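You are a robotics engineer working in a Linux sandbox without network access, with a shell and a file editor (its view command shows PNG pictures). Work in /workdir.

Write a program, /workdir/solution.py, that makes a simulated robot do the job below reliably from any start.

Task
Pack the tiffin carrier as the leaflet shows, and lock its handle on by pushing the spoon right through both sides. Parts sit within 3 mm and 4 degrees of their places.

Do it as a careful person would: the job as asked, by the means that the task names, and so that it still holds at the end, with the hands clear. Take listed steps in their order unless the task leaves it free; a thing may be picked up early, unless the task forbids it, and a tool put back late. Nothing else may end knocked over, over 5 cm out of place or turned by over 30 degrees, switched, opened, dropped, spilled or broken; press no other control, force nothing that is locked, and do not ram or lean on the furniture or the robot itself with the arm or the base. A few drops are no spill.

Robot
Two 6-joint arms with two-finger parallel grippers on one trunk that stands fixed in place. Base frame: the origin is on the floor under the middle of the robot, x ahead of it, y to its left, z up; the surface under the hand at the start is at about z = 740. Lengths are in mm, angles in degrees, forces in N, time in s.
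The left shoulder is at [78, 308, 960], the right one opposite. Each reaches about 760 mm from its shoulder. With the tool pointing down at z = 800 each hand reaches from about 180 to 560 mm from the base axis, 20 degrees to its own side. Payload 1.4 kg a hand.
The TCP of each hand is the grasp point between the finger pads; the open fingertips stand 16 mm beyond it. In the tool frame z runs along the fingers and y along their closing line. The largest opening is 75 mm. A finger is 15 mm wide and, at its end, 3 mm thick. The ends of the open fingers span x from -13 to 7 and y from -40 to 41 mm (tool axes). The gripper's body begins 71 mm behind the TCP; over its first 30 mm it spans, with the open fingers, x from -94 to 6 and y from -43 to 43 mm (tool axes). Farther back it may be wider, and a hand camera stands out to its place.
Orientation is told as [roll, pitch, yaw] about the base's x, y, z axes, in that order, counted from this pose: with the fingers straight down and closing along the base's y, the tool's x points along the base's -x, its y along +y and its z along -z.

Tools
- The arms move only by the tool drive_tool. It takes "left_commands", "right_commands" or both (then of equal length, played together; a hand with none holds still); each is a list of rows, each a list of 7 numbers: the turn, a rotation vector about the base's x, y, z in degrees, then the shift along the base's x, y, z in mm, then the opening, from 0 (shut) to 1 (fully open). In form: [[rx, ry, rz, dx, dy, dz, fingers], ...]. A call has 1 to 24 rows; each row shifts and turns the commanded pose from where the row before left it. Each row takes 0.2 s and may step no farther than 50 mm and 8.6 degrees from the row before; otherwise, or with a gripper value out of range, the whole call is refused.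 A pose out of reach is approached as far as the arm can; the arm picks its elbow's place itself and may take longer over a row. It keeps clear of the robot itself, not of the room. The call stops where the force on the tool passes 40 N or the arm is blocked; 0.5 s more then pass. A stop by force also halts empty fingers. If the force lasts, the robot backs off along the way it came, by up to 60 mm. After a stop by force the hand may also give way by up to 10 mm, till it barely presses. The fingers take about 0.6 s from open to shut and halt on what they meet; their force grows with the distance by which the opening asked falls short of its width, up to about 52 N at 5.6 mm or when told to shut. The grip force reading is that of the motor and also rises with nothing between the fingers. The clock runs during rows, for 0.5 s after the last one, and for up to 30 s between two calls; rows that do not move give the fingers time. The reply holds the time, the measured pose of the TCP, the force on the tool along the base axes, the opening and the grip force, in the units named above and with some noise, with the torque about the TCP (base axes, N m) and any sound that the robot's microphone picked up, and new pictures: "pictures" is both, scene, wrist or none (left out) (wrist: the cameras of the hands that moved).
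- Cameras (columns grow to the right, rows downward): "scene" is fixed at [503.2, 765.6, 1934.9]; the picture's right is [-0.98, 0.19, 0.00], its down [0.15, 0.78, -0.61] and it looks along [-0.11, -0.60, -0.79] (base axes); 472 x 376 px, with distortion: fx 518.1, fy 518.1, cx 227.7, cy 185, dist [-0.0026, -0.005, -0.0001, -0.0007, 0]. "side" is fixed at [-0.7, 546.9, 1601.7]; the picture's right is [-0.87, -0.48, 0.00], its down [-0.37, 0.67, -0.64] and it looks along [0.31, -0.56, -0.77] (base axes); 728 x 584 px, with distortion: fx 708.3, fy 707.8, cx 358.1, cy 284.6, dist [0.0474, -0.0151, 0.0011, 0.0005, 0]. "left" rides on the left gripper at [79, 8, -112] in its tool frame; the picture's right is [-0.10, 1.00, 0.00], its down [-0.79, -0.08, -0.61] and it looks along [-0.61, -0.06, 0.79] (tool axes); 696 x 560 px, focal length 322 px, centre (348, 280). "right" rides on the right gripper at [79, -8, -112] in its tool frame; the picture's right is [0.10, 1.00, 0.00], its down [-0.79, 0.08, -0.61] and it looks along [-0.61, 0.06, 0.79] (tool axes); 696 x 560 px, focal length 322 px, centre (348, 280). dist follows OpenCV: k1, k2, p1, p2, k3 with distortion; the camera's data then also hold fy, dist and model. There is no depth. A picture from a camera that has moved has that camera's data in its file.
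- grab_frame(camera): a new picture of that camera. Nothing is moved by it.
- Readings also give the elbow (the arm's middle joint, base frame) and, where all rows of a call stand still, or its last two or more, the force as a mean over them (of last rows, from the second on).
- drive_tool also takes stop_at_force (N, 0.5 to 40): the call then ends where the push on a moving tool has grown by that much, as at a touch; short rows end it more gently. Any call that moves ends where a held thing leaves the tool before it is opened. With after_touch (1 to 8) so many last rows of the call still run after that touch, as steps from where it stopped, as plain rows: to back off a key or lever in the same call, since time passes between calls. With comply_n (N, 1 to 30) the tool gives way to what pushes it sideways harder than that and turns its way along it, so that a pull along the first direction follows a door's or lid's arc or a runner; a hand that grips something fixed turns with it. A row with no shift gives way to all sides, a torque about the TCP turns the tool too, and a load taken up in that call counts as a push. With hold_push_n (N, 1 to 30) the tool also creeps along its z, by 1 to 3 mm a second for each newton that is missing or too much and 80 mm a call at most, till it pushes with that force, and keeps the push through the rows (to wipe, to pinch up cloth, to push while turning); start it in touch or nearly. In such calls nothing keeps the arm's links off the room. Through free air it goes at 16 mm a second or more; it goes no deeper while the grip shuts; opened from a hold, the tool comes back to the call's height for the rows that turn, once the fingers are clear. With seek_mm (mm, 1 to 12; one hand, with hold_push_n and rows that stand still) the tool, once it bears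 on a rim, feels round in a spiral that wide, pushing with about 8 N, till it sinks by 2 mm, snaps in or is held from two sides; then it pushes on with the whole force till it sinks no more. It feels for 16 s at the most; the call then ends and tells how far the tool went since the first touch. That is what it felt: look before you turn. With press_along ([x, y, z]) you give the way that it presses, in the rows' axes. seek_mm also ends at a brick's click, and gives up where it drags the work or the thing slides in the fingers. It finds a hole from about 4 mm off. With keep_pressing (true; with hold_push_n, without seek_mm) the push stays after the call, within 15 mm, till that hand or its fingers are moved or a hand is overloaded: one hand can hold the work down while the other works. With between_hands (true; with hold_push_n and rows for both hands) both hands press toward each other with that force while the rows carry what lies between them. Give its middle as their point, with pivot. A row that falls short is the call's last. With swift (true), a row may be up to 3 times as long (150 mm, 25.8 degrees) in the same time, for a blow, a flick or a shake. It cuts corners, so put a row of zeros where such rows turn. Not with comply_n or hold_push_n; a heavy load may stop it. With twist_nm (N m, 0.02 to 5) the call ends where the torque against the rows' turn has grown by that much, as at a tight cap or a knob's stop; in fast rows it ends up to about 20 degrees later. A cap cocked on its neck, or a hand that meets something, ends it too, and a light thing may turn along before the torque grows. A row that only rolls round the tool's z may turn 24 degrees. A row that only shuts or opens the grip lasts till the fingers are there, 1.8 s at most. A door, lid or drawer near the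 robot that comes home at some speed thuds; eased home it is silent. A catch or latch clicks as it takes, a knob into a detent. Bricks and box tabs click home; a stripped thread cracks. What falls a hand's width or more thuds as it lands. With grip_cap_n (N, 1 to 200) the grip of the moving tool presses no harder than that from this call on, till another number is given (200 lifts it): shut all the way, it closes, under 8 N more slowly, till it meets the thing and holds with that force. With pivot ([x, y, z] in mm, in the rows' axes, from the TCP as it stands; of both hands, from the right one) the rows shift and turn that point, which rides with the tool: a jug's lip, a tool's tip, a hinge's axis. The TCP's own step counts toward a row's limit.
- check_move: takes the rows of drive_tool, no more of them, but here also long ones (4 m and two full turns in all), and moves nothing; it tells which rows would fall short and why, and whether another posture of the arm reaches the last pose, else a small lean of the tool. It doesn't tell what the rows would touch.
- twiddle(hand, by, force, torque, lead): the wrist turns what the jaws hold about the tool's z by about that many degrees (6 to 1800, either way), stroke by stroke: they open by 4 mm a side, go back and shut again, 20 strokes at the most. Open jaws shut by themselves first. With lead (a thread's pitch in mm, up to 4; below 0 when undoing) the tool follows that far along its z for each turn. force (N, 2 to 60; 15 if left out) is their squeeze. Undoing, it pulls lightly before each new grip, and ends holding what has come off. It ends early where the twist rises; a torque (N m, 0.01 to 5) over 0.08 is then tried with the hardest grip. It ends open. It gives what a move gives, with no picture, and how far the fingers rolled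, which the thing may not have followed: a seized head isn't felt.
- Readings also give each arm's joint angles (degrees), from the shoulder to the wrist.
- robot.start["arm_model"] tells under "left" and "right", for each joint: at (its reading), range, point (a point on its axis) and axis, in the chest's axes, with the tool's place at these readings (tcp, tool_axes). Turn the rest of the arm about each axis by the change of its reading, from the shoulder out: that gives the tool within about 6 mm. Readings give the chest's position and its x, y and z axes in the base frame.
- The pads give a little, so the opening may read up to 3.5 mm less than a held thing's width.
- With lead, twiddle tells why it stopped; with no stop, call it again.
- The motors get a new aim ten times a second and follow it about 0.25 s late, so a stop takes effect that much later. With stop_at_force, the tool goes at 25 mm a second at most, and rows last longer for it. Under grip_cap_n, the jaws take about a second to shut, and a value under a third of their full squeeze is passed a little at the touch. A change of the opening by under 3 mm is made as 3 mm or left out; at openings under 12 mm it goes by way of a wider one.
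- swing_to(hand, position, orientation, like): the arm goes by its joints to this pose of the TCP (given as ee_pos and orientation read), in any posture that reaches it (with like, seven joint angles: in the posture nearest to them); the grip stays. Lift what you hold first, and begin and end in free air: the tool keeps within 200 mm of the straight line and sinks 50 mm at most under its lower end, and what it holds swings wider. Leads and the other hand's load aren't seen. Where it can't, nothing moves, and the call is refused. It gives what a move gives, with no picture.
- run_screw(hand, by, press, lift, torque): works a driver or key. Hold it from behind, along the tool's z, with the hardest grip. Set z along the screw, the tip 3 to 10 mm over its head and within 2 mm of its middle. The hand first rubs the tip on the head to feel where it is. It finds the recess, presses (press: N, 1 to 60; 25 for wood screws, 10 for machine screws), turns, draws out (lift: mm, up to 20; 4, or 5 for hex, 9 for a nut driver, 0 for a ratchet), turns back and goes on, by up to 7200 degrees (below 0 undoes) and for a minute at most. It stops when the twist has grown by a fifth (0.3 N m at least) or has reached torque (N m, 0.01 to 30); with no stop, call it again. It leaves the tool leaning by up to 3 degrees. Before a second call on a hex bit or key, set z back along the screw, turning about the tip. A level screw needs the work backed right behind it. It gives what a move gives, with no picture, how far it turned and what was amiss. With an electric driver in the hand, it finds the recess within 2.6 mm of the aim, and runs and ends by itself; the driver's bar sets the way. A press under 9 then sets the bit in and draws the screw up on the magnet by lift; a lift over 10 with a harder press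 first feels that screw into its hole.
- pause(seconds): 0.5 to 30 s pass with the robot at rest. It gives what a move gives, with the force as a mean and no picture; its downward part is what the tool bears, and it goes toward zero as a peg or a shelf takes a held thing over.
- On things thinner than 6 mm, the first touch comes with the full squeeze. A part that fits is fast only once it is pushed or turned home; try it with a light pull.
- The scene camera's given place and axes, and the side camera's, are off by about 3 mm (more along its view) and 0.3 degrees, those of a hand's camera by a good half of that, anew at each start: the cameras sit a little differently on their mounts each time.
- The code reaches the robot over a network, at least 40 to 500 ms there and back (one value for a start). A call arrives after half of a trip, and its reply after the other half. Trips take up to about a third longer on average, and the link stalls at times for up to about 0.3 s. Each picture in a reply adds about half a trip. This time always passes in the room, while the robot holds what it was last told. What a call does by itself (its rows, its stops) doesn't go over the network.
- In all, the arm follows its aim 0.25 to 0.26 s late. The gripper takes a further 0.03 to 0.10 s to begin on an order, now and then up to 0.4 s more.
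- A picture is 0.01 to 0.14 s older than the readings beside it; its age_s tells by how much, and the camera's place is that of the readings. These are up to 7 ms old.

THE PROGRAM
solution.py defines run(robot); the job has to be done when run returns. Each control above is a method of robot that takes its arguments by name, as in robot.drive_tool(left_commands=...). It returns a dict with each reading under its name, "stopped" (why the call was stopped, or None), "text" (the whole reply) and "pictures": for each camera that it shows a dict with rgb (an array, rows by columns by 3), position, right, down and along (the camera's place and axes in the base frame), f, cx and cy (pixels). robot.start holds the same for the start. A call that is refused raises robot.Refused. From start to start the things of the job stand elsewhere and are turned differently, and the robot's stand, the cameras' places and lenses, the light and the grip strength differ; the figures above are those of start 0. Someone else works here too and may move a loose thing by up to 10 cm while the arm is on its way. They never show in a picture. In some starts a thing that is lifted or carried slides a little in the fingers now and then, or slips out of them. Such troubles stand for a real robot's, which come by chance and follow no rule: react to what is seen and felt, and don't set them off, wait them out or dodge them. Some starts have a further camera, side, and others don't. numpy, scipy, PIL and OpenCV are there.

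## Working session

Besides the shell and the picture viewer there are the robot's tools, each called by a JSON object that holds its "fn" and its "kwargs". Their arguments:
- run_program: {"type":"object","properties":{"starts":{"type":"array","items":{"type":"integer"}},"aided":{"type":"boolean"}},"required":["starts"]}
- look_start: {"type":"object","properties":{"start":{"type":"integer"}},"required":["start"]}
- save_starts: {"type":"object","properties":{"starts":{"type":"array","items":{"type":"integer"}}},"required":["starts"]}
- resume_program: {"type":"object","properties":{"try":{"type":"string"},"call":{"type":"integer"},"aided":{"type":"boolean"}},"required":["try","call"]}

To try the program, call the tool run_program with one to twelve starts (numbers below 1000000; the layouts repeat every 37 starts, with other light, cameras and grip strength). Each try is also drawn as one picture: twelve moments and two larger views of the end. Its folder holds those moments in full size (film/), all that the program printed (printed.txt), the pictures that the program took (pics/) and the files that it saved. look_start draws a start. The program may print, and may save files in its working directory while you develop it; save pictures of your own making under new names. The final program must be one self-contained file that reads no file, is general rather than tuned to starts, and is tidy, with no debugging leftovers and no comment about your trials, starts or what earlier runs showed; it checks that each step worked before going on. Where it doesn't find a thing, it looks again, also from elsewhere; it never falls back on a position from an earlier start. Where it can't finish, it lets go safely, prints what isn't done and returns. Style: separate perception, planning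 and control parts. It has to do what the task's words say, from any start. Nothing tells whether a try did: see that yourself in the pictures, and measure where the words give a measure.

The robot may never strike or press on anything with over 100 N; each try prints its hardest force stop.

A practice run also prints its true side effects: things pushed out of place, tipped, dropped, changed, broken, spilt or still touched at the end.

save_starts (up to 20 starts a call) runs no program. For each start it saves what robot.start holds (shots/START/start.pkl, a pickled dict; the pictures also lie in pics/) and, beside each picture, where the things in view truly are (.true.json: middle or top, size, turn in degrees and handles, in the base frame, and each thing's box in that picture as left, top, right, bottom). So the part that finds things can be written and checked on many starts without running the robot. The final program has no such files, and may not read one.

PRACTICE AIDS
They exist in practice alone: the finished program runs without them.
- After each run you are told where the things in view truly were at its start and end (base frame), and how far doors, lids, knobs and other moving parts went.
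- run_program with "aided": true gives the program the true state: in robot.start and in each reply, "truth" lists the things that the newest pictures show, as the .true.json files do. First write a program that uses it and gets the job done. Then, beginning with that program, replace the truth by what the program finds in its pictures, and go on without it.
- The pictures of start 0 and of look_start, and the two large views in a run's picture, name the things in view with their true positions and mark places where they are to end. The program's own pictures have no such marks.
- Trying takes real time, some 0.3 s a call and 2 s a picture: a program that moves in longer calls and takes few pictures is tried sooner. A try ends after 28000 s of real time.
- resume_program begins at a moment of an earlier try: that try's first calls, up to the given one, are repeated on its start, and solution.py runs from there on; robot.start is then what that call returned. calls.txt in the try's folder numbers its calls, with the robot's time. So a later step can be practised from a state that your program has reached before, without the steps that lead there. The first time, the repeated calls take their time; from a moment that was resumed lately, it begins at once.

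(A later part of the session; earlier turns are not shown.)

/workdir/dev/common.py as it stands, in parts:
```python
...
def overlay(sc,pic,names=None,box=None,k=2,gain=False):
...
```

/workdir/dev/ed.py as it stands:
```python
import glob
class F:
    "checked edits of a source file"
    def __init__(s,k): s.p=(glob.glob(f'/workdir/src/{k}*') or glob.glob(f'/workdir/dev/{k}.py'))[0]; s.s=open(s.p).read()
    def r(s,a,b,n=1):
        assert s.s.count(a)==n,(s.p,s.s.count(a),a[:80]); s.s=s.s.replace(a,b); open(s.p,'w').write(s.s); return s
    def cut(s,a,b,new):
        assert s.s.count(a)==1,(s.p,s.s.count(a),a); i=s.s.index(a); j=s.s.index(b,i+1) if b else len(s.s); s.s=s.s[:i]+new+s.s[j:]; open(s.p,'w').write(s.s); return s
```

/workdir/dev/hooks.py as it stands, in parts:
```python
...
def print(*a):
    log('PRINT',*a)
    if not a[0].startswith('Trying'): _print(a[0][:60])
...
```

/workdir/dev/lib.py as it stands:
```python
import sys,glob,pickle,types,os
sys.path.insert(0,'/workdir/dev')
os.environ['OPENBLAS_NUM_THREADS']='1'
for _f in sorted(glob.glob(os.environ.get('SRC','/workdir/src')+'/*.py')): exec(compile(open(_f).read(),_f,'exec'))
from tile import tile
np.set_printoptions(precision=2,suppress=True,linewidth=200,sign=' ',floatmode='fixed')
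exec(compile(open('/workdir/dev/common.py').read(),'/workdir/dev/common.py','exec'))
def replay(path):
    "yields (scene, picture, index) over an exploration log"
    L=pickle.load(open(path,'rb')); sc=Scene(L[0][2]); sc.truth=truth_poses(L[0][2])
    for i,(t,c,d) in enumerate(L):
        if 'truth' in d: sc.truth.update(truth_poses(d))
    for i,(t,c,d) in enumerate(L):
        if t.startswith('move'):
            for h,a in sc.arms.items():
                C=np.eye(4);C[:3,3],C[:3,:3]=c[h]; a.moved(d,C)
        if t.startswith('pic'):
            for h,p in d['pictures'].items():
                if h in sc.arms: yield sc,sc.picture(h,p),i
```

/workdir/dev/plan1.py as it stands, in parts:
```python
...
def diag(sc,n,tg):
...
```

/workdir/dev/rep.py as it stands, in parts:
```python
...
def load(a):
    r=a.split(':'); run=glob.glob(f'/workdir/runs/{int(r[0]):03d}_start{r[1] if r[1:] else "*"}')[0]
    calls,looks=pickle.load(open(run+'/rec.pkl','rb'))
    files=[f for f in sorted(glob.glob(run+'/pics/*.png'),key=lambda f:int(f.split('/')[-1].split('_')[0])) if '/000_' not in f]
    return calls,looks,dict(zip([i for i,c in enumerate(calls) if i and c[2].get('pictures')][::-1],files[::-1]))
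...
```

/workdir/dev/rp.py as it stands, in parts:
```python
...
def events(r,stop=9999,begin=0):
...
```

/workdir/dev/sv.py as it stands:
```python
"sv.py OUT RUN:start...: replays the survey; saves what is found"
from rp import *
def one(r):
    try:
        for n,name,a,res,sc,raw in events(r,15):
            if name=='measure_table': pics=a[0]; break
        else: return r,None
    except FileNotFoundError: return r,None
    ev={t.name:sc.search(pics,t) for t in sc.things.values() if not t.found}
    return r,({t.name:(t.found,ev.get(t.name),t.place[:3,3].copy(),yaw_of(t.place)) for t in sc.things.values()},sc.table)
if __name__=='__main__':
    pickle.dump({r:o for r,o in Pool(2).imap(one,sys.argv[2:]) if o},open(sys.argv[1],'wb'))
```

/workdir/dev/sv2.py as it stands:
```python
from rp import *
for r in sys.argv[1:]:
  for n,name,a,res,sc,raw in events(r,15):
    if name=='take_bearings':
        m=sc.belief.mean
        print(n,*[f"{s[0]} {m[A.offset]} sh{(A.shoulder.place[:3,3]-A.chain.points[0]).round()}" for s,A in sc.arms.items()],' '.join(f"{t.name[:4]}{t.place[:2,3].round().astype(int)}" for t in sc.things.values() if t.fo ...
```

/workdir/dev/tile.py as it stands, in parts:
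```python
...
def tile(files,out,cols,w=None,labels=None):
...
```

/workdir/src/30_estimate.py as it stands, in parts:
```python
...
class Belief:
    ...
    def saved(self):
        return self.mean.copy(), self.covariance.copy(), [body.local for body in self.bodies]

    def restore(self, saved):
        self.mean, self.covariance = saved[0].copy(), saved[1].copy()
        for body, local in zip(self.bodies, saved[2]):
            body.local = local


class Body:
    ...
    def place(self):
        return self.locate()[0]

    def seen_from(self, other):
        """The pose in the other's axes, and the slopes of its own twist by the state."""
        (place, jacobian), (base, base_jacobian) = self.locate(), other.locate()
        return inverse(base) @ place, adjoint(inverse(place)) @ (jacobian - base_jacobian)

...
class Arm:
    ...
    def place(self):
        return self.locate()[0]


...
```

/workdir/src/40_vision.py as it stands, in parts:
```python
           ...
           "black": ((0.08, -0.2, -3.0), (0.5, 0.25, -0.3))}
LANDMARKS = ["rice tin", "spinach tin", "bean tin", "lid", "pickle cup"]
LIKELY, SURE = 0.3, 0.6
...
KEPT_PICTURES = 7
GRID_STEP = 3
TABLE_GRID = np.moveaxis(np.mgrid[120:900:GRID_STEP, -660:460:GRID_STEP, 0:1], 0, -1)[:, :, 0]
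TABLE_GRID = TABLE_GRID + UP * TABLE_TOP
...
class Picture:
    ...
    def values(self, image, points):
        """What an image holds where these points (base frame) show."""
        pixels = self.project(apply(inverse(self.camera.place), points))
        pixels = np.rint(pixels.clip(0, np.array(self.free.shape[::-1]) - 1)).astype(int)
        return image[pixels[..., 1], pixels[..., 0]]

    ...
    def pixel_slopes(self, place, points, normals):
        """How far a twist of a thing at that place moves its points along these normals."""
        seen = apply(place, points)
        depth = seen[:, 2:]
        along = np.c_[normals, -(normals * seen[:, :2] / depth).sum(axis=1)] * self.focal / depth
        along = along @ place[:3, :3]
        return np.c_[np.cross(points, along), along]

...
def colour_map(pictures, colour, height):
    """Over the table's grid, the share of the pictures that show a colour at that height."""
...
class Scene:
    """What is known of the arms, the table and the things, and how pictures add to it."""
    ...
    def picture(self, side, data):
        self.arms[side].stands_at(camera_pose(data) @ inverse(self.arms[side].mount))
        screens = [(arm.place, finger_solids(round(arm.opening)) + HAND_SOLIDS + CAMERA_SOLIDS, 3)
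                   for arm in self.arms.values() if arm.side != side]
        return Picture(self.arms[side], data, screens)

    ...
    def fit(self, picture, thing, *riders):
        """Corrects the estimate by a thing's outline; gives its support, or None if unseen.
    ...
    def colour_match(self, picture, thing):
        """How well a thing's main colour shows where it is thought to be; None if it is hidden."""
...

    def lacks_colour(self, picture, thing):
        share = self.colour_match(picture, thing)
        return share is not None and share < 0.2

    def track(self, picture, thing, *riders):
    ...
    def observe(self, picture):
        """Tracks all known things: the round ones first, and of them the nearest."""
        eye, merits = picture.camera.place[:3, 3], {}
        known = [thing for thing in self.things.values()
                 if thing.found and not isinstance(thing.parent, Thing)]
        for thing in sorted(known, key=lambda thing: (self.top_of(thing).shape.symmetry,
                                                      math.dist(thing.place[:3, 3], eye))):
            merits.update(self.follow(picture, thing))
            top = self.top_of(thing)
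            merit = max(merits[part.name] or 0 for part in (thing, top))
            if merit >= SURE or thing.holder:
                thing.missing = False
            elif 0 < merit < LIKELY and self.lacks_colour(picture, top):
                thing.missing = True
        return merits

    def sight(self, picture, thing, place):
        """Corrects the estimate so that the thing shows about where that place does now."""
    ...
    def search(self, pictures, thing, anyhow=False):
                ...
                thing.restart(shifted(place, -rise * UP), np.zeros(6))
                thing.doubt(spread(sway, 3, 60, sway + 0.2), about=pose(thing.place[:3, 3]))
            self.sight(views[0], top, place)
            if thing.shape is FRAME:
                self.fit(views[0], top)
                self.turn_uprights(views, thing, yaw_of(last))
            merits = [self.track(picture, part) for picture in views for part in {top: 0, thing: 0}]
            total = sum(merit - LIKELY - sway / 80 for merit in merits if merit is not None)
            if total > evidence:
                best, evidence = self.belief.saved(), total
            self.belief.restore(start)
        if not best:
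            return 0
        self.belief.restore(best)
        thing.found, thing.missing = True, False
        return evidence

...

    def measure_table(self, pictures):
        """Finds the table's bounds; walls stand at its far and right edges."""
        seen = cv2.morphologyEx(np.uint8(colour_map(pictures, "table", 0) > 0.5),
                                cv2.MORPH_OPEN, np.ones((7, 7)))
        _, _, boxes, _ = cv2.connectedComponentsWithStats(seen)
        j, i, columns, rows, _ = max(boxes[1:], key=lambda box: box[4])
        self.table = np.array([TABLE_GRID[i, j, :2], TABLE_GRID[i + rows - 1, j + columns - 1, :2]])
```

```bash
cd /workdir/dev && cat > sv3.py <<'E'
from rp import *
import rp
S=Scene.search
def s(self,p,t,anyhow=False):
    e=S(self,p,t,anyhow); A=p[0].arm
    print(t.name[:4],f"{e:.2f}",self.belief.mean[A.offset],'sd',np.sqrt(np.diag(self.belief.covariance))[A.offset][3:],t.place[:2,3].round()); return e
Scene.search=s
for n,name,a,res,sc,raw in events(sys.argv[1],int(sys.argv[2])):
    if name=='take_bearings': tile([overlay(sc,a[0])],'/workdir/v/a.png',1,1100,[''])
E
python3 sv3.py 30:134 3 | sed 's/\.00//g; s/  */ /g'
```

```text
rice 0.43 [-0.38 -0.27 -0.24 -2.45 2.74 2.93] sd [ 1.83 0.86 3.21] [ 404 131]
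spin 0.53 [-0.80 -0.62 -0.82 -1.12 3.84 3.88] sd [ 1.65 0.64 2.99] [ 462 -357]
bean 0.51 [-0.79 -0.67 -0.88 -1.22 3.72 4.10] sd [ 1.60 0.57 2.78] [ 577 131]
lid 0.46 [-0.81 -0.68 -0.89 -1.16 3.81 4.02] sd [ 1.57 0.55 2.77] [ 353 -181]
pick 0.46 [-0.80 -0.67 -0.89 -1.16 3.78 4.04] sd [ 1.56 0.55 2.76] [ 339 -340]
spin 0.52 [-0.30 -0.78 -1.08 -0.96 3.18 -1.25] sd [ 1.71 0.84 3.27] [ 470 -337]
bean 0.53 [-0.33 -0.81 -1.09 -1.22 3.15 -1.30] sd [ 1.61 0.62 3] [ 536 163]
lid 0.46 [-0.32 -0.80 -1.07 -1.26 3.27 -1.37] sd [ 1.57 0.59 2.99] [ 343 -173]
pick 0.46 [-0.32 -0.79 -1.06 -1.23 3.22 -1.33] sd [ 1.57 0.59 2.99] [ 345 -334]
rice 0 [-0.32 -0.79 -1.06 -1.23 3.22 -1.33] sd [ 1.57 0.59 2.99] [ 0 0]
bean 0.53 [ 0.16 -0.52 -0.87 -1.95 3.13 -0.68] sd [ 1.71 0.72 2.83] [ 541 165]
lid 0.46 [ 0.18 -0.52 -0.87 -1.86 3.27 -0.82] sd [ 1.62 0.64 2.81] [ 346 -171]
pick 0.46 [ 0.18 -0.51 -0.86 -1.82 3.20 -0.79] sd [ 1.60 0.62 2.81] [ 348 -331]
rice 0 [ 0.18 -0.51 -0.86 -1.82 3.20 -0.79] sd [ 1.60 0.62 2.81] [ 0 0]
spin 0.52 [ 0.19 -0.49 -0.83 -1.91 3.19 -0.84] sd [ 1.57 0.58 2.78] [ 474 -335]
lid 0.46 [-0.23 -0.54 -0.86 -1.43 3.42 -1.79] sd [ 1.72 0.89 3.84] [ 340 -174]
pick 0.46 [-0.24 -0.54 -0.86 -1.40 3.25 -1.68] sd [ 1.68 0.83 3.81] [ 344 -333]
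rice 0.46 [-1.70 -0.60 -0.83 -0.40 4 8.25] sd [ 1.62 0.69 2.01] [ 451 111]
spin 0.53 [-1.69 -0.62 -0.83 -0.66 4.20 8.49] sd [ 1.57 0.59 1.97] [ 454 -378]
bean 0.53 [-1.70 -0.67 -0.86 -0.80 4.18 8.37] sd [ 1.55 0.53 1.92] [ 613 98]
pick 0.46 [ 0.06 -0.44 -0.67 -1.61 1.60 -0.40] sd [ 2.11 1.46 3.93] [ 340 -320]
rice 0 [ 0.06 -0.44 -0.67 -1.61 1.60 -0.40] sd [ 2.11 1.46 3.93] [ 0 0]
spin 0.52 [ 0.28 -0.53 -0.80 -1.93 3.05 -1.75] sd [ 1.67 0.82 3.78] [ 473 -330]
bean 0.53 [ 0.27 -0.58 -0.86 -1.98 3.02 -1.73] sd [ 1.60 0.64 3.32] [ 530 169]
lid 0.46 [ 0.28 -0.58 -0.86 -1.89 3.15 -1.79] sd [ 1.57 0.62 3.30] [ 343 -169]
```

View /workdir/v/a.png

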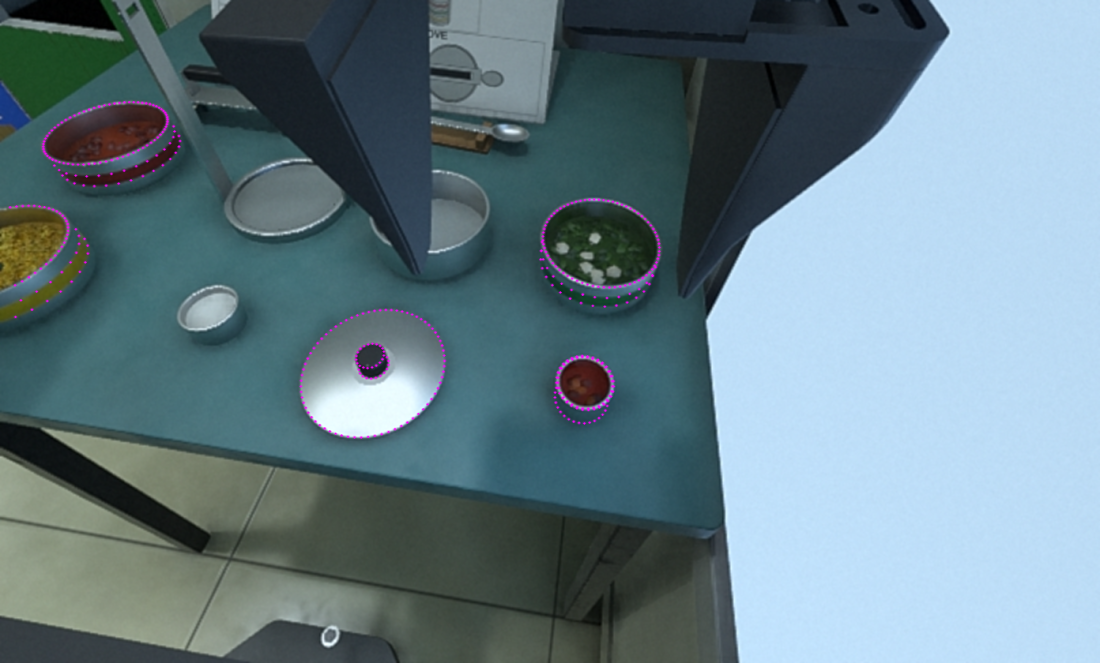

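```bash
cd /workdir/dev && rm -rf /tmp/src_mid && cp -r ../src /tmp/src_mid && python3 - <<'E'
from ed import F
F('40').r("""        slopes = self.picture.pixel_slopes(place, self.points, self.normals)
        misses = ((self""","""        slopes = self.picture.pixel_slopes(place, self.points, self.normals)
        # A round outline tells nothing of how the thing is turned about its axis.
        slopes[:, 2] *= self.thing.shape.symmetry > 0
        misses = ((self""")
F('sv').r(",sc.table)",",sc.table,np.array([np.r_[sc.belief.mean[A.offset],A.shoulder.place[:3,3]-A.chain.points[0]] for A in sc.arms.values()]))")
E
python3 sv2.py 30:134 | sed 's/\.00//g; s/  */ /g' | cut -c1-150
cat > svc.py <<'E'
import pickle,numpy as np,sys
np.set_printoptions(precision=1,suppress=True,linewidth=200)
for f in sys.argv[1:]:
    D=pickle.load(open(f,'rb')); print(f,len(D))
    for name in next(iter(D.values()))[0]:
        e=sorted((round(d[0][name][1],2),r) for r,d in D.items() if d[0][name][1] is not None)
        if e: print(' ',name,len(e),'med',e[len(e)//2][0],*[f"{a}@{b}" for a,b in e[:4]])
    A=np.array([d[2] for d in D.values()]); print(A.mean(0),A.std(0),sep='\n')
    d=A[:,0,6:]-A[:,1,6:]; print('rel shoulder',d.mean(0),d.std(0)); k=np.argsort(-np.linalg.norm(d-d.mean(0),axis=1))[:5]; print(*[f"{list(D)[i]} {d[i]}" for i in k])
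E
python3 sv.py /tmp/new2.pkl $(cat /tmp/R); SRC=/tmp/src_mid python3 sv.py /tmp/new.pkl $(cat /tmp/R); python3 svc.py /tmp/new.pkl /tmp/new2.pkl
```

```text
3 l [ 0 0 0 0 0 0] sh[ 0 0 0] r [-0.52 -0.60 -0.78 -1.66 3.53 1.86] sh[-2 2 5] rice[ 402 135] bean[ 560 144] spin[ 469 -348] lid[ 350 -176] pick[ 343 
5 l [ 0 0 0 0 0 0] sh[ 0 0 0] r [-0.87 -0.17 -0.81 -2.42 3.12 -1.43] sh[-1 1 5] rice[ 384 139] bean[ 541 156] spin[ 475 -340] lid[ 348 -175] pick[ 349
7 l [ 0 0 0 0 0 0] sh[ 0 0 0] r [-0.73 -0.58 -0.74 -2.17 3.34 -1.56] sh[-1 1 4] rice[ 379 138] bean[ 537 157] spin[ 473 -339] lid[ 345 -175] pick[ 347
10 l [ 1.22 -0 -0.52 0.48 1.30 1.29] sh[ 6 -3 7] r [ 0.42 -0.65 -0.75 -2.10 3.26 -1.60] sh[-6 3 4] rice[ 366 148] bean[ 524 170] spin[ 470 -329] lid[ 
12 l [ 1.05 0.36 -0.42 0.21 0.88 0.62] sh[ 8 -3 8] r [ 0.11 -0.60 -0.75 -2.15 3.27 -1.58] sh[-7 3 4] rice[ 367 146] bean[ 525 167] spin[ 468 -331] lid
14 l [ 0.88 0.11 -0.25 0.14 0.87 0.29] sh[10 -4 5] r [-0.01 -0.64 -0.72 -2.16 3.28 -1.56] sh[-9 4 3] rice[ 366 145] bean[ 524 167] spin[ 466 -331] lid
/tmp/new.pkl 68
  empty tin 68 med 1.72 0.69@30:131 0.81@22:106 0.82@21:94 0.93@26:122
  frame 68 med 1.72 0.67@30:136 0.7@24:106 0.76@24:114 0.82@30:138
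  pickle cup 2 med 0.23 0.22@20:45 0.23@26:119
  curd cup 68 med 0.94 0.29@24:91 0.33@30:136 0.37@21:91 0.37@22:91
  handle 68 med 1.04 0@26:119 0.18@30:129 0.22@22:92 0.23@24:92
  rest 68 med 1.34 0.22@20:52 0.29@26:126 0.81@21:97 0.93@26:119
  spoon 68 med 2.25 1.54@21:97 1.61@26:119 1.68@20:51 1.74@30:133
  leaflet 68 med 2.78 0.69@21:97 1.58@24:115 1.8@30:137 2.09@30:134
[[ 0.2 -0.2 -0.5 -0.8  0.4 -0.2 -1.4 -0.5  1.6]
 [-0.1 -0.2 -0.5 -1.  -0.   0.1 -1.7  0.3  2.3]]
[[ 1.2  0.4  0.3  1.7  1.2  2.4 10.3  2.9  1.7]
 [ 1.1  0.4  0.4  2.4  1.3  2.4  6.1  2.6  1.5]]
rel shoulder [ 0.3 -0.7 -0.7] [13.9  3.5  2.2]
21:97 [51.6 -6.  -0.7] 30:134 [47.1 -6.4  5.8] 30:139 [30.3 -3.4 -1.2] 24:113 [29.  -0.2  0.1] 22:98 [-19.9  -4.2   1.6]
/tmp/new2.pkl 68
  empty tin 68 med 1.7 0.67@30:131 0.8@22:106 0.84@21:94 0.95@21:104
  frame 68 med 1.72 0.67@30:136 0.71@24:106 0.77@24:114 0.83@30:138
  pickle cup 2 med 0.29 0@20:45 0.29@26:119
  curd cup 68 med 0.94 0.32@24:91 0.33@30:136 0.36@30:133 0.37@21:91
  handle 68 med 1.07 0@26:119 0.21@30:129 0.23@22:92 0.23@24:92
  rest 68 med 1.34 0.24@26:126 0.28@20:52 0.86@21:97 0.94@20:45
  spoon 68 med 2.26 1.57@21:97 1.67@26:119 1.7@20:51 1.72@30:133
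  leaflet 68 med 2.77 0.35@30:134 0.36@21:97 1.68@24:115 1.71@30:137
[[ 0.1 -0.1 -0.5 -0.8  0.4 -0.2 -2.7 -0.5  1.5]
 [ 0.  -0.2 -0.5 -1.  -0.   0.1 -1.2  0.2  2.4]]
[[1.  0.4 0.4 1.6 1.2 2.4 8.  2.8 1.6]
 [0.9 0.4 0.5 2.4 1.3 2.4 6.  2.1 1.4]]
rel shoulder [-1.5 -0.7 -0.9] [12.4  3.5  2. ]
21:97 [47.2 -5.4  0.2] 30:132 [-26.9  -4.2  -1.7] 21:103 [-24.1   1.1  -4.5] 21:98 [-23.4  -5.6   0.8] 30:134 [18.3 -7.8  0.4]
```

```bash
cd /workdir/dev && python3 - <<'E'
import pickle
D=pickle.load(open('/tmp/new2.pkl','rb'))
for r in ('21:97','30:134','26:119','20:45','20:52','26:126'): print(r,D[r][1],*[(n,D[r][0][n][2].round(),round(D[r][0][n][3])) for n in ('leaflet','rest')])
E
python3 sv2.py 21:97 26:119 | sed 's/\.00//g; s/  */ /g' | cut -c1-200;  python3 sv3.py 21:97 3 | sed 's/\.00//g; s/  */ /g' | head -25; python3 view.py 26:119 3 560 3 5 7 11 13 15
```

```text
21:97 [[ 243. -444.]
 [ 729.  312.]] ('leaflet', array([780., -87., 740.]), -95) ('rest', array([ 633., -173.,  740.]), 82)
30:134 [[ 261. -435.]
 [ 897.  321.]] ('leaflet', array([775., -45., 740.]), -95) ('rest', array([ 638., -139.,  740.]), 85)
26:119 [[ 210. -513.]
 [ 861.  252.]] ('leaflet', array([714., -42., 740.]), -88) ('rest', array([ 578., -146.,  740.]), 92)
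20:45 [[ 216. -516.]
 [ 720.  240.]] ('leaflet', array([724., -63., 740.]), -90) ('rest', array([ 588., -162.,  740.]), 90)
20:52 [[ 249. -528.]
 [ 705.  222.]] ('leaflet', array([ 758., -154.,  740.]), -90) ('rest', array([ 604., -285.,  740.]), 89)
26:126 [[ 249. -528.]
 [ 714.  225.]] ('leaflet', array([ 757., -143.,  740.]), -89) ('rest', array([ 596., -277.,  740.]), 84)
3 l [ 0 0 0 0 0 0] sh[ 0 0 0] r [-1.46 -0.77 -1.05 -0.42 4.02 7.51] sh[-3 1 8] rice[ 443 116] bean[ 601 107] spin[ 455 -374] lid[ 356 -188] pick[ 331 -348]
5 l [ 0 0 0 0 0 0] sh[ 0 0 0] r [-5.50 0.26 -1.17 -2.09 2.95 -0.60] sh[-3 1 10] rice[ 423 115] bean[ 581 117] spin[ 468 -374] lid[ 356 -197] pick[ 342 -357]
7 l [ 0 0 0 0 0 0] sh[ 0 0 0] r [-5.58 -0.15 -1.14 -1.73 3.19 -0.87] sh[-2 1 8] rice[ 418 112] bean[ 577 115] spin[ 466 -376] lid[ 354 -198] pick[ 340 -359]
10 l [ 0.10 0.89 -0.83 -0.74 0.60 -5.20] sh[ 19 -11 9] r [-3.76 -0.47 -0.94 -1.68 3.13 -0.93] sh[-18 8 7] rice[ 387 131] bean[ 547 141] spin[ 451 -354] lid[ 333 -181] pick[ 325 -342]
12 l [ 3.47 -0 -0.10 0.34 0.71 -0.01] sh[22 -2 6] r [-2.16 -0.61 -0.77 -1.66 3.09 -1.16] sh[-20 -0 7] rice[ 371 133] bean[ 531 148] spin[ 452 -350] lid[ 328 -181] pick[ 325 -343]
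14 l [ 3.32 -0.26 0.02 0.29 0.81 -0.19] sh[23 -4 6] r [-2.15 -0.62 -0.75 -1.69 3.09 -1.14] sh[-21 1 7] rice[ 371 134] bean[ 530 149] spin[ 451 -349] lid[ 327 -180] pick[ 324 -342]
3 l [ 0 0 0 0 0 0] sh[ 0 0 0] r [ 0.76 -0.84 -1.07 -3.74 -2.42 -7.43] sh[-2 -2 1] rice[ 274 88] bean[ 473 83] spin[ 322 -317] lid[285 -55]
5 l [ 0 0 0 0 0 0] sh[ 0 0 0] r [ 3.25 -0.89 -1.17 -4.07 -1.02 2.93] sh[-5 -3 -0] rice[ 322 100] bean[ 520 67] spin[ 313 -312] lid[313 -45]
7 l [ 0 0 0 0 0 0] sh[ 0 0 0] r [ 3.47 -0.99 -1.04 -4.02 -1.05 3.36] sh[-5 -3 -0] rice[ 323 102] bean[ 520 69] spin[ 312 -310] lid[313 -43]
10 l [-0.49 -0.63 -0.29 1.29 1.04 0.24] sh[-3 5 5] r [ 3.03 -1.11 -0.96 -4.04 -0.93 3.57] sh[-2 -7 -1] rice[ 330 96] bean[ 528 61] spin[ 315 -315] lid[319 -49]
12 l [-1.73 -0.25 -0.24 0.73 0.69 -1.75] sh[-4 3 5] r [ 2.51 -1.09 -0.95 -4.04 -0.93 3.64] sh[-2 -4 -1] rice[ 334 96] bean[ 532 59] spin[ 315 -315] lid[321 -49]
14 l [-1.66 -0.13 -0.27 0.50 0.67 -1.70] sh[-4 2 4] r [ 2.53 -1.11 -0.89 -4.09 -0.92 3.65] sh[-2 -4 -1] rice[ 334 95] bean[ 531 59] spin[ 315 -315] lid[321 -49]
rice 0 [ 0 0 0 0 0 0] sd [ 3.50 2.50 4] [ 0 0]
spin 0.48 [-0.18 -0.81 -1.14 -0.91 3.03 -1.51] sd [ 1.71 0.86 3.26] [ 467 -336]
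bean 0.48 [-0.21 -0.86 -1.21 -1 2.88 -1.50] sd [ 1.61 0.63 3.01] [ 529 166]
lid 0.29 [-0.21 -0.86 -1.21 -0.99 3.04 -1.62] sd [ 1.58 0.61 2.99] [ 338 -172]
pick 0.39 [-0.21 -0.85 -1.20 -0.94 2.98 -1.57] sd [ 1.57 0.61 2.99] [ 342 -333]
spin 0.48 [-0.18 -0.81 -1.14 -0.91 3.03 -1.51] sd [ 1.71 0.86 3.26] [ 467 -336]
bean 0.48 [-0.21 -0.86 -1.21 -1 2.88 -1.50] sd [ 1.61 0.63 3.01] [ 529 166]
lid 0.29 [-0.21 -0.86 -1.21 -0.99 3.04 -1.62] sd [ 1.58 0.61 2.99] [ 338 -172]
pick 0.39 [-0.21 -0.85 -1.20 -0.94 2.98 -1.57] sd [ 1.57 0.61 2.99] [ 342 -333]
rice 0 [-0.21 -0.85 -1.20 -0.94 2.98 -1.57] sd [ 1.57 0.61 2.99] [ 0 0]
bean 0.48 [ 0.18 -0.59 -1.01 -1.65 2.84 -0.85] sd [ 1.72 0.73 2.89] [ 535 167]
lid 0.30 [ 0.19 -0.60 -1.03 -1.54 3.07 -0.98] sd [ 1.63 0.67 2.87] [ 342 -171]
pick 0.39 [ 0.18 -0.58 -1.02 -1.47 2.99 -0.94] sd [ 1.61 0.65 2.87] [ 345 -331]
rice 0.39 [ 0.03 -0.60 -0.96 -1.64 3.30 -0.39] sd [ 1.60 0.62 2.70] [ 378 139]
spin 0.49 [ 0.02 -0.57 -0.91 -1.71 3.23 -0.39] sd [ 1.57 0.58 2.68] [ 471 -338]
lid 0.31 [-0.21 -0.59 -0.97 -1.24 3.50 -1.72] sd [ 1.75 0.96 3.84] [ 337 -177]
pick 0.40 [-0.21 -0.56 -0.94 -1.07 3.28 -1.60] sd [ 1.70 0.88 3.82] [ 339 -335]
rice 0.41 [-1.58 -0.71 -1.09 0.31 4.20 8.36] sd [ 1.63 0.71 2.01] [ 444 111]
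spin 0.48 [-1.62 -0.70 -1.01 -0.17 4.23 8.70] sd [ 1.57 0.61 1.97] [ 450 -379]
bean 0.46 [-1.63 -0.75 -1.05 -0.37 4.11 8.52] sd [ 1.55 0.54 1.92] [ 609 99]
pick 0.38 [ 0.03 -0.35 -0.60 -0.32 1.12 -0.31] sd [ 2.08 1.46 3.92] [ 324 -318]
rice 0.38 [-0.28 -0.53 -0.67 -1.93 3.28 2.27] sd [ 1.77 0.82 3.36] [ 397 131]
spin 0.50 [-0.29 -0.58 -0.79 -1.75 3.55 2.17] sd [ 1.63 0.66 3.30] [ 465 -347]
bean 0.47 [-0.27 -0.65 -0.88 -1.52 3.34 2.57] sd [ 1.59 0.60 3.01] [ 559 143]
lid 0.31 [-0.27 -0.66 -0.92 -1.38 3.44 2.50] sd [ 1.56 0.58 3] [ 347 -176]
```

View /workdir/v/a.png

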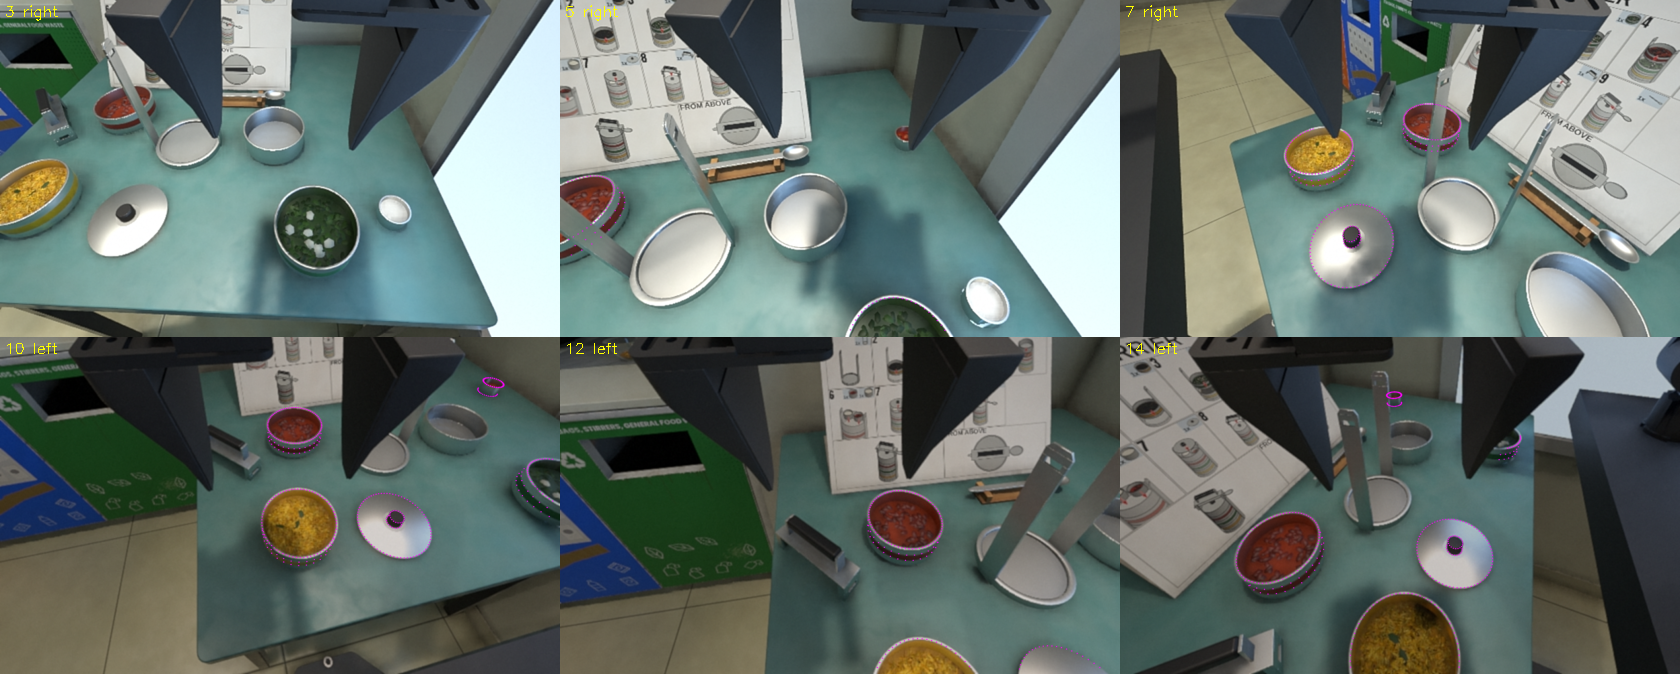

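```bash
cd /workdir/dev && python3 - <<'E'
from ed import F
F('40').r("""            self.sight(views[0], top, place)
""","""            self.home_in(views[0], top, place)
""").r('''    def chances(self, thing):
''','''    def home_in(self, picture, thing, place):
        """Sights a thing where its outline fits near a guess, lest the guess skew the estimate."""
        start = self.belief.saved()
        self.sight(picture, thing, place)
        self.fit(picture, thing)
        seen = thing.seen_from(picture.camera)[0]
        self.belief.restore(start)
        self.sight(picture, thing, picture.camera.place @ seen)

    def chances(self, thing):
''')
E
python3 sv2.py 21:97 26:119 30:134| sed 's/\.00//g; s/  */ /g' | cut -c1-120 | grep -E "^(3|14) "; python3 sv.py /tmp/new3.pkl $(cat /tmp/R);  python3 svc.py /tmp/new3.pkl
```

```text
3 l [ 0 0 0 0 0 0] sh[ 0 0 0] r [ 0.22 -0.59 -1.04 -1.38 2.97 -1.65] sh[-1 0 8] rice[ 367 145] bean[ 524 166] spin[ 472 
14 l [-0.01 -0.20 -0.25 0.49 0.79 0.05] sh[ 4 -3 4] r [ 1.08 -0.38 -1.08 -1.82 2.92 -1.46] sh[-5 2 7] rice[ 360 152] bea
3 l [ 0 0 0 0 0 0] sh[ 0 0 0] r [-0.57 -0.71 -1.01 -4.17 -1.77 -2.82] sh[-1 -2 2] rice[ 316 84] bean[ 514 58] spin[ 321 
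14 l [-0.18 -0.10 -0.41 0.65 0.61 -1.79] sh[ 7 2 3] r [ 0.83 -0.96 -0.73 -4.53 -0.89 3.52] sh[-9 -3 1] rice[ 339 87] bea
3 l [ 0 0 0 0 0 0] sh[ 0 0 0] r [ 0.14 -0.57 -0.87 -1.71 3.11 -1.08] sh[-1 1 5] rice[ 377 146] bean[ 534 165] spin[ 473 
14 l [ 0.14 -0.40 -0.29 0.46 0.95 0.49] sh[ 5 -2 3] r [ 1 -0.45 -0.99 -1.96 3.21 -1.62] sh[-6 3 4] rice[ 362 151] bean[ 
/tmp/new3.pkl 68
  empty tin 68 med 1.66 0@21:92 0@22:106 0@22:92 0@24:106
  frame 68 med 1.74 0.67@30:136 0.69@24:114 0.76@24:106 0.82@30:138
  pickle cup 2 med 0.25 0@20:45 0.25@26:119
  curd cup 68 med 0.93 0.31@24:91 0.34@30:136 0.36@30:133 0.39@21:91
  handle 68 med 1.05 0.22@24:92 0.25@22:92 0.25@30:129 0.28@21:92
  rest 68 med 1.36 0@24:113 0.23@26:126 0.3@20:52 0.97@21:97
  spoon 68 med 2.27 0@24:113 1.66@20:51 1.67@21:97 1.69@26:119
  leaflet 68 med 2.76 0@24:113 0.33@30:134 0.83@21:97 1.1@30:137
[[ 0.3 -0.2 -0.5 -0.9  0.4 -0.2 -1.3 -0.5  1.7]
 [-0.2 -0.2 -0.5 -1.  -0.   0.1 -2.1  0.3  2.3]]
[[0.9 0.4 0.3 1.7 1.2 2.4 6.1 2.6 1.5]
 [0.8 0.3 0.5 2.5 1.3 2.4 4.7 2.3 1.3]]
rel shoulder [ 0.8 -0.8 -0.7] [9.9 3.5 1.9]
20:45 [24.3  4.9 -2.4] 30:137 [23.1 -1.5 -1.5] 20:68 [-19.9  -0.7   0.7] 22:105 [-18.4  -0.   -1.9] 26:126 [16.7  1.9 -3.9]
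```

```bash
cd /workdir/dev && cat > svd.py <<'E'
import pickle,numpy as np,sys
O=pickle.load(open(sys.argv[1],'rb'));N=pickle.load(open(sys.argv[2],'rb'))
for r in N:
    ks=[k for k in N[r][0] if N[r][0][k][0] and O[r][0][k][0]]
    d=np.median([N[r][0][k][2]-O[r][0][k][2] for k in ks],axis=0)
    x=[f"{k} {O[r][0][k][2][:2].round()}>{N[r][0][k][2][:2].round()}" for k in N[r][0] if np.linalg.norm(N[r][0][k][2]-O[r][0][k][2]-d)>22]
    if x: print(r,O[r][1].ravel(),N[r][1].ravel(),*x)
E
python3 svd.py /tmp/new2.pkl /tmp/new3.pkl | sed 's/\.//g; s/  */ /g'; python3 sv2.py 24:113 22:106 | sed 's/\.00//g; s/  */ /g' | cut -c1-220; python3 view.py 22:106 3 560 3 5 7; cp ../v/a.png ../v/b.png; python3 view.py 24:113 3 560 3 5 7 10 12 14
```

```text
21:100 [ 216 -519 765 204] [ 216 -516 759 195] rice tin [306 147]>[290 118]
21:102 [ 273 -471 897 279] [ 270 -471 897 276] pickle cup [ 530 -369]>[540 75]
21:92 [ 162 -420 696 330] [ 162 -420 696 333] rice tin [259 229]>[ 401 -168] empty tin [ 403 -168]>[0 0]
22:102 [ 273 -471 897 279] [ 270 -477 897 273] pickle cup [ 529 -373]>[538 75]
22:105 [ 189 -582 834 168] [ 192 -576 831 171] pickle cup [493 57]>[ 437 -481]
22:106 [ 159 -531 594 222] [ 156 -531 591 222] rice tin [274 115]>[ 520 -422] empty tin [ 522 -420]>[0 0]
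22:109 [ 213 -423 843 327] [ 210 -426 843 324] rice tin [324 180]>[347 208]
22:92 [ 162 -420 696 330] [ 162 -420 696 330] rice tin [259 230]>[ 402 -170] empty tin [ 403 -167]>[0 0]
24:106 [ 162 -531 570 222] [ 159 -531 570 219] rice tin [271 119]>[ 526 -416] empty tin [ 527 -413]>[0 0]
24:113 [ 207 -471 687 276] [ 207 -471 534 276] rest [ 553 -171]>[0 0] spoon [ 552 -183]>[0 0] leaflet [ 704 -144]>[0 0]
24:92 [ 162 -420 696 330] [ 162 -420 696 333] rice tin [259 229]>[ 397 -167]
26:119 [ 210 -513 861 252] [ 219 -519 852 234] handle [0 0]>[506 179]
3 l [ 0 0 0 0 0 0] sh[ 0 0 0] r [-0.09 -0.11 -0.29 1.29 -1.46 0.15] sh[ 0 -1 5] rice[ 317 157] bean[ 493 115] spin[ 306 -272] lid[299 -16]
5 l [ 0 0 0 0 0 0] sh[ 0 0 0] r [ 0.13 0.27 -0.34 0.88 -1.56 1.23] sh[-1 -1 5] rice[ 325 158] bean[ 501 114] spin[ 307 -271] lid[305 -15] pick[ 465 -399]
7 l [ 0 0 0 0 0 0] sh[ 0 0 0] r [ 0.04 0.28 -0.30 1.07 -1.70 1.11] sh[-1 -1 5] rice[ 323 158] bean[ 499 113] spin[ 305 -271] lid[303 -15] pick[ 463 -399]
10 l [ 0 -0.49 -0.43 0.15 -0.07 1.05] sh[-4 0 4] r [-0.55 0.23 -0.21 0.87 -1.70 1.12] sh[ 2 -0 4] rice[ 332 155] bean[ 508 110] spin[ 309 -273] lid[310 -17] pick[ 466 -403]
12 l [ 0.09 -0.27 -0.47 0.05 -0.17 1.16] sh[-4 1 4] r [-0.51 0.24 -0.20 0.86 -1.69 1.08] sh[ 3 -1 4] rice[ 331 155] bean[ 508 109] spin[ 309 -274] lid[310 -18] pick[ 466 -403]
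14 l [-0.17 -0.48 -0.44 0.06 -0.07 0.79] sh[-3 -0 3] r [-0.59 0.20 -0.16 0.82 -1.69 1.11] sh[ 2 -0 3] rice[ 331 155] bean[ 507 110] spin[ 308 -273] lid[309 -17] pick[ 465 -403]
3 l [ 0 0 0 0 0 0] sh[ 0 0 0] r [-0.04 -0.24 -0.41 0.14 1.97 -0] sh[-1 -0 4] rice[ 520 -430] bean[ 458 4] spin[ 253 -260] lid[304 -22] pick[ 234 -134]
5 l [ 0 0 0 0 0 0] sh[ 0 0 0] r [-0.34 -0.55 -0.29 0.42 1.65 -3.27] sh[ 1 -1 4] rice[ 525 -418] bean[ 442 12] spin[ 250 -262] lid[289 -22] pick[ 225 -137]
7 l [ 0 0 0 0 0 0] sh[ 0 0 0] r [-0.19 -0.70 -0.22 0.63 1.61 -3.13] sh[ 1 -1 3] rice[ 523 -417] bean[ 439 14] spin[ 248 -261] lid[286 -20] pick[ 223 -136]
10 l [ 0.67 -0.42 -0.57 -1.75 0 -0.78] sh[-4 -4 3] r [-0.36 -0.69 -0.24 0.60 1.56 -3.17] sh[ 4 3 3] rice[ 526 -415] bean[ 444 17] spin[ 250 -258] lid[291 -17] pick[ 226 -133]
12 l [ 0.97 -0.47 -0.45 -1.69 -0.04 -0.21] sh[-4 -3 3] r [-0.10 -0.68 -0.23 0.59 1.55 -3.21] sh[ 4 2 3] rice[ 527 -414] bean[ 442 18] spin[ 250 -258] lid[289 -17] pick[ 225 -133]
14 l [ 1 -0.56 -0.41 -1.86 -0.11 -0.50] sh[-3 -3 2] r [-0.23 -0.69 -0.24 0.61 1.57 -3.17] sh[ 3 2 3] rice[ 526 -414] bean[ 443 17] spin[ 250 -258] lid[289 -17] pick[ 225 -133]
```

View /workdir/v/a.png

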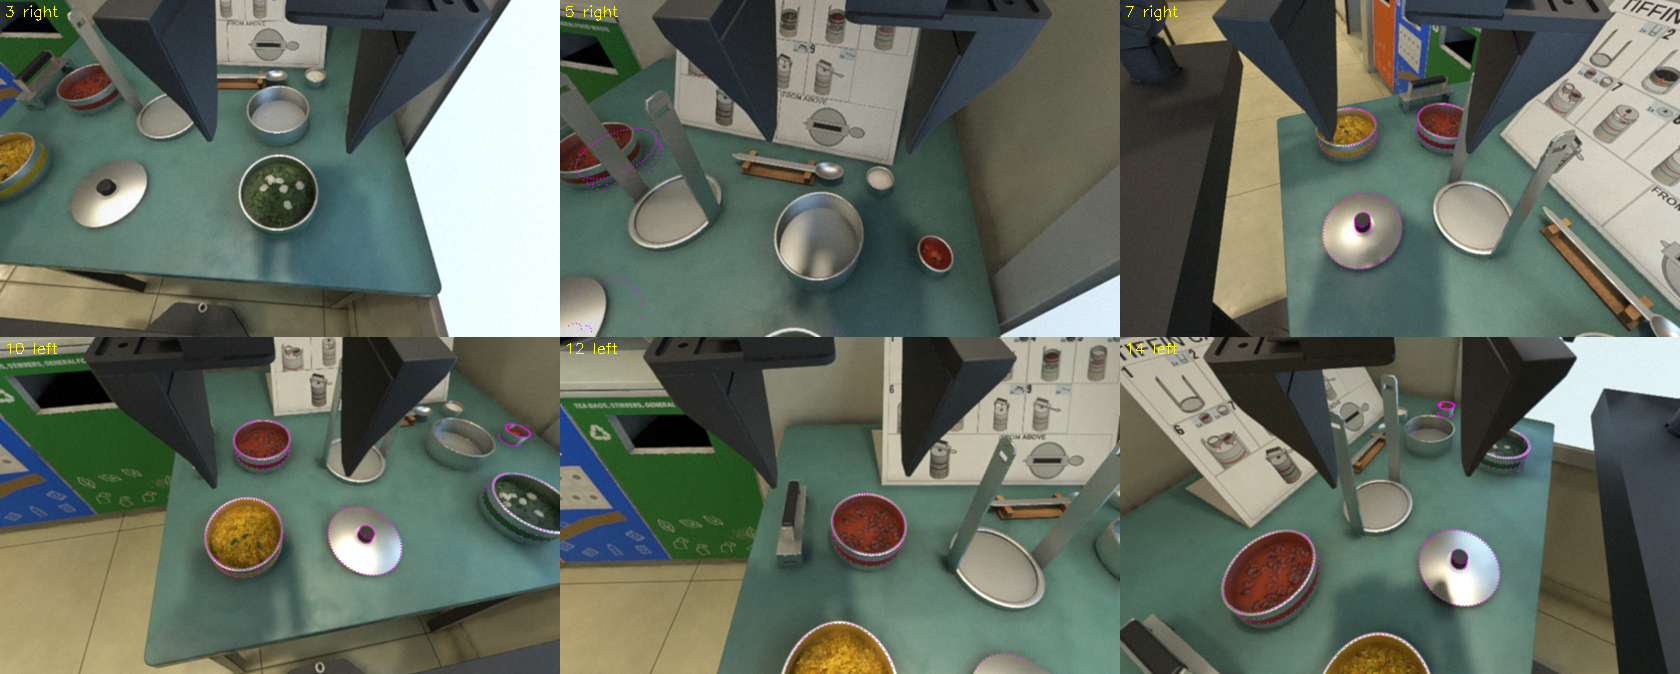

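```bash
cd /workdir/dev && python3 - <<'E'
from ed import F
f=F('40')
f.cut('''    def measure_table(self''',None,'''    def measure_table(self, pictures):
        """Finds the table by its front part; walls stand at its far and right edges."""
        front = np.pad(np.ones((80, TABLE_SIZE[1] // GRID_STEP), np.float32), ((8, 0), (8, 8)))
        scores = cv2.matchTemplate(colour_map(pictures, "table", 0), front, cv2.TM_CCOEFF)
        i, j = np.unravel_index(scores.argmax(), scores.shape)
        self.table = TABLE_GRID[i + 8, j + 8, :2] + np.outer((0, 1), TABLE_SIZE)
''').r('''LANDMARKS = ["rice tin", "spinach tin", "bean tin", "lid", "pickle cup"]''','''LANDMARKS = ["rice tin", "spinach tin", "bean tin", "lid"]''').r('''GRID_STEP = 3
''','''TABLE_SIZE = (625, 750)
GRID_STEP = 3
''').r('''            if total > evidence:
''','''            if total > evidence and not self.lacks_colour(views, top):
''').r('''    def lacks_colour(self, picture, thing):
        share = self.colour_match(picture, thing)
        return share is not None and share < 0.2
''','''    def lacks_colour(self, pictures, thing):
        shares = [self.colour_match(picture, thing) for picture in pictures]
        return max((share for share in shares if share is not None), default=1) < 0.2
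''').r("self.lacks_colour(picture, top)","self.lacks_colour([picture], top)")
E
grep -n "\.table\b" ../src/*.py | cut -c1-150; python3 sv.py /tmp/new4.pkl $(cat /tmp/R);  python3 svc.py /tmp/new4.pkl;  python3 svd.py /tmp/old.pkl /tmp/new4.pkl | sed 's/\.//g; s/  */ /g'; python3 - <<'E'
import pickle,numpy as np
O=pickle.load(open('/tmp/new3.pkl','rb'));N=pickle.load(open('/tmp/new4.pkl','rb'))
d=np.array([(N[r][1]-O[r][1]).ravel() for r in N]); print(np.percentile(d,[0,10,50,90,100],axis=0))
E
```

```text
../src/40_vision.py:249:        self.table = np.array([TABLE_GRID[0, 0, :2], TABLE_GRID[-1, -1, :2]])
../src/40_vision.py:448:        chances = ((spots > self.table[0] - 10) & (spots < self.table[1] + 10)).all(axis=-1) * 1.0
../src/40_vision.py:548:        self.table = TABLE_GRID[i + 8, j + 8, :2] + np.outer((0, 1), TABLE_SIZE)
../src/50_planning.py:22:        self.walls = scene.table[0, 0] + 640, scene.table[0, 1] + 3
../src/50_planning.py:361:    gaps = np.minimum(spots - scene.table[0], scene.table[1] - spots).min(axis=1) - 15
/tmp/new4.pkl 68
  empty tin 68 med 1.7 0@24:106 0.54@22:106 0.64@30:131 0.77@21:94
  frame 68 med 1.73 0.67@30:136 0.71@24:114 0.79@24:106 0.83@30:138
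  pickle cup 68 med 1.05 0@20:45 0.3@26:119 0.37@26:126 0.47@20:52
  curd cup 68 med 0.94 0.26@24:91 0.34@30:133 0.35@21:91 0.35@30:136
  handle 68 med 1.05 0.26@22:92 0.26@30:129 0.28@24:92 0.33@21:92
  rest 68 med 1.35 0.3@26:126 0.59@20:52 0.95@20:45 0.96@21:97
  spoon 68 med 2.26 1.67@20:51 1.67@21:97 1.67@30:133 1.69@26:119
  leaflet 68 med 2.74 0.26@30:134 0.41@21:97 1.49@24:115 2.15@24:108
[[ 0.2 -0.2 -0.5 -0.9  0.4 -0.2 -1.9 -0.9  1.6]
 [-0.1 -0.2 -0.5 -1.  -0.   0.1 -1.6 -0.2  2.5]]
[[0.8 0.4 0.4 1.6 1.2 2.4 5.5 2.4 1.7]
 [0.7 0.3 0.5 2.4 1.3 2.4 5.3 2.7 1.2]]
rel shoulder [-0.3 -0.7 -0.9] [10.   3.5  2. ]
20:68 [-20.5  -1.3   0.3] 20:45 [18.9  5.3 -3.1] 21:91 [17.5  4.3 -1.2] 24:91 [16.2  3.  -1.3] 30:134 [15.3 -6.8 -0.7]
20:45 [ 213 -516 717 249] [ 216 -513 841 237] pickle cup [ 592 -431]>[0 0]
20:52 [ 252 -528 708 222] [ 249 -528 874 222] rest [0 0]>[ 606 -282]
20:68 [ 195 -579 831 174] [ 195 -576 820 174] pickle cup [487 60]>[ 442 -481]
21:97 [ 240 -447 729 312] [ 258 -420 883 330] leaflet [ 521 -552]>[ 570 -519]
22:106 [ 159 -531 594 222] [ 156 -528 781 222] rice tin [270 120]>[ 526 -414]
22:109 [ 189 -417 858 339] [ 210 -423 835 327] rice tin [330 183]>[345 210] frame [0 0]>[453 -0]
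24:106 [ 162 -531 570 222] [ 159 -528 784 222] rice tin [270 118]>[ 524 -418] empty tin [ 527 -413]>[0 0]
24:111 [ 222 -423 708 327] [ 222 -420 847 330] leaflet [717 -89]>[716 -29]
30:134 [ 219 -660 897 387] [ 261 -423 886 327] rest [0 0]>[ 634 -131] spoon [0 0]>[ 638 -143] leaflet [0 0]>[769 -36]
[[ -6.   -6.  -26.   -6. ]
 [ -3.   -0.9 -11.   -3.9]
 [  0.    0.   47.5   0. ]
 [  3.    6.  183.7   3.9]
 [ 21.   27.  298.   36. ]]
```

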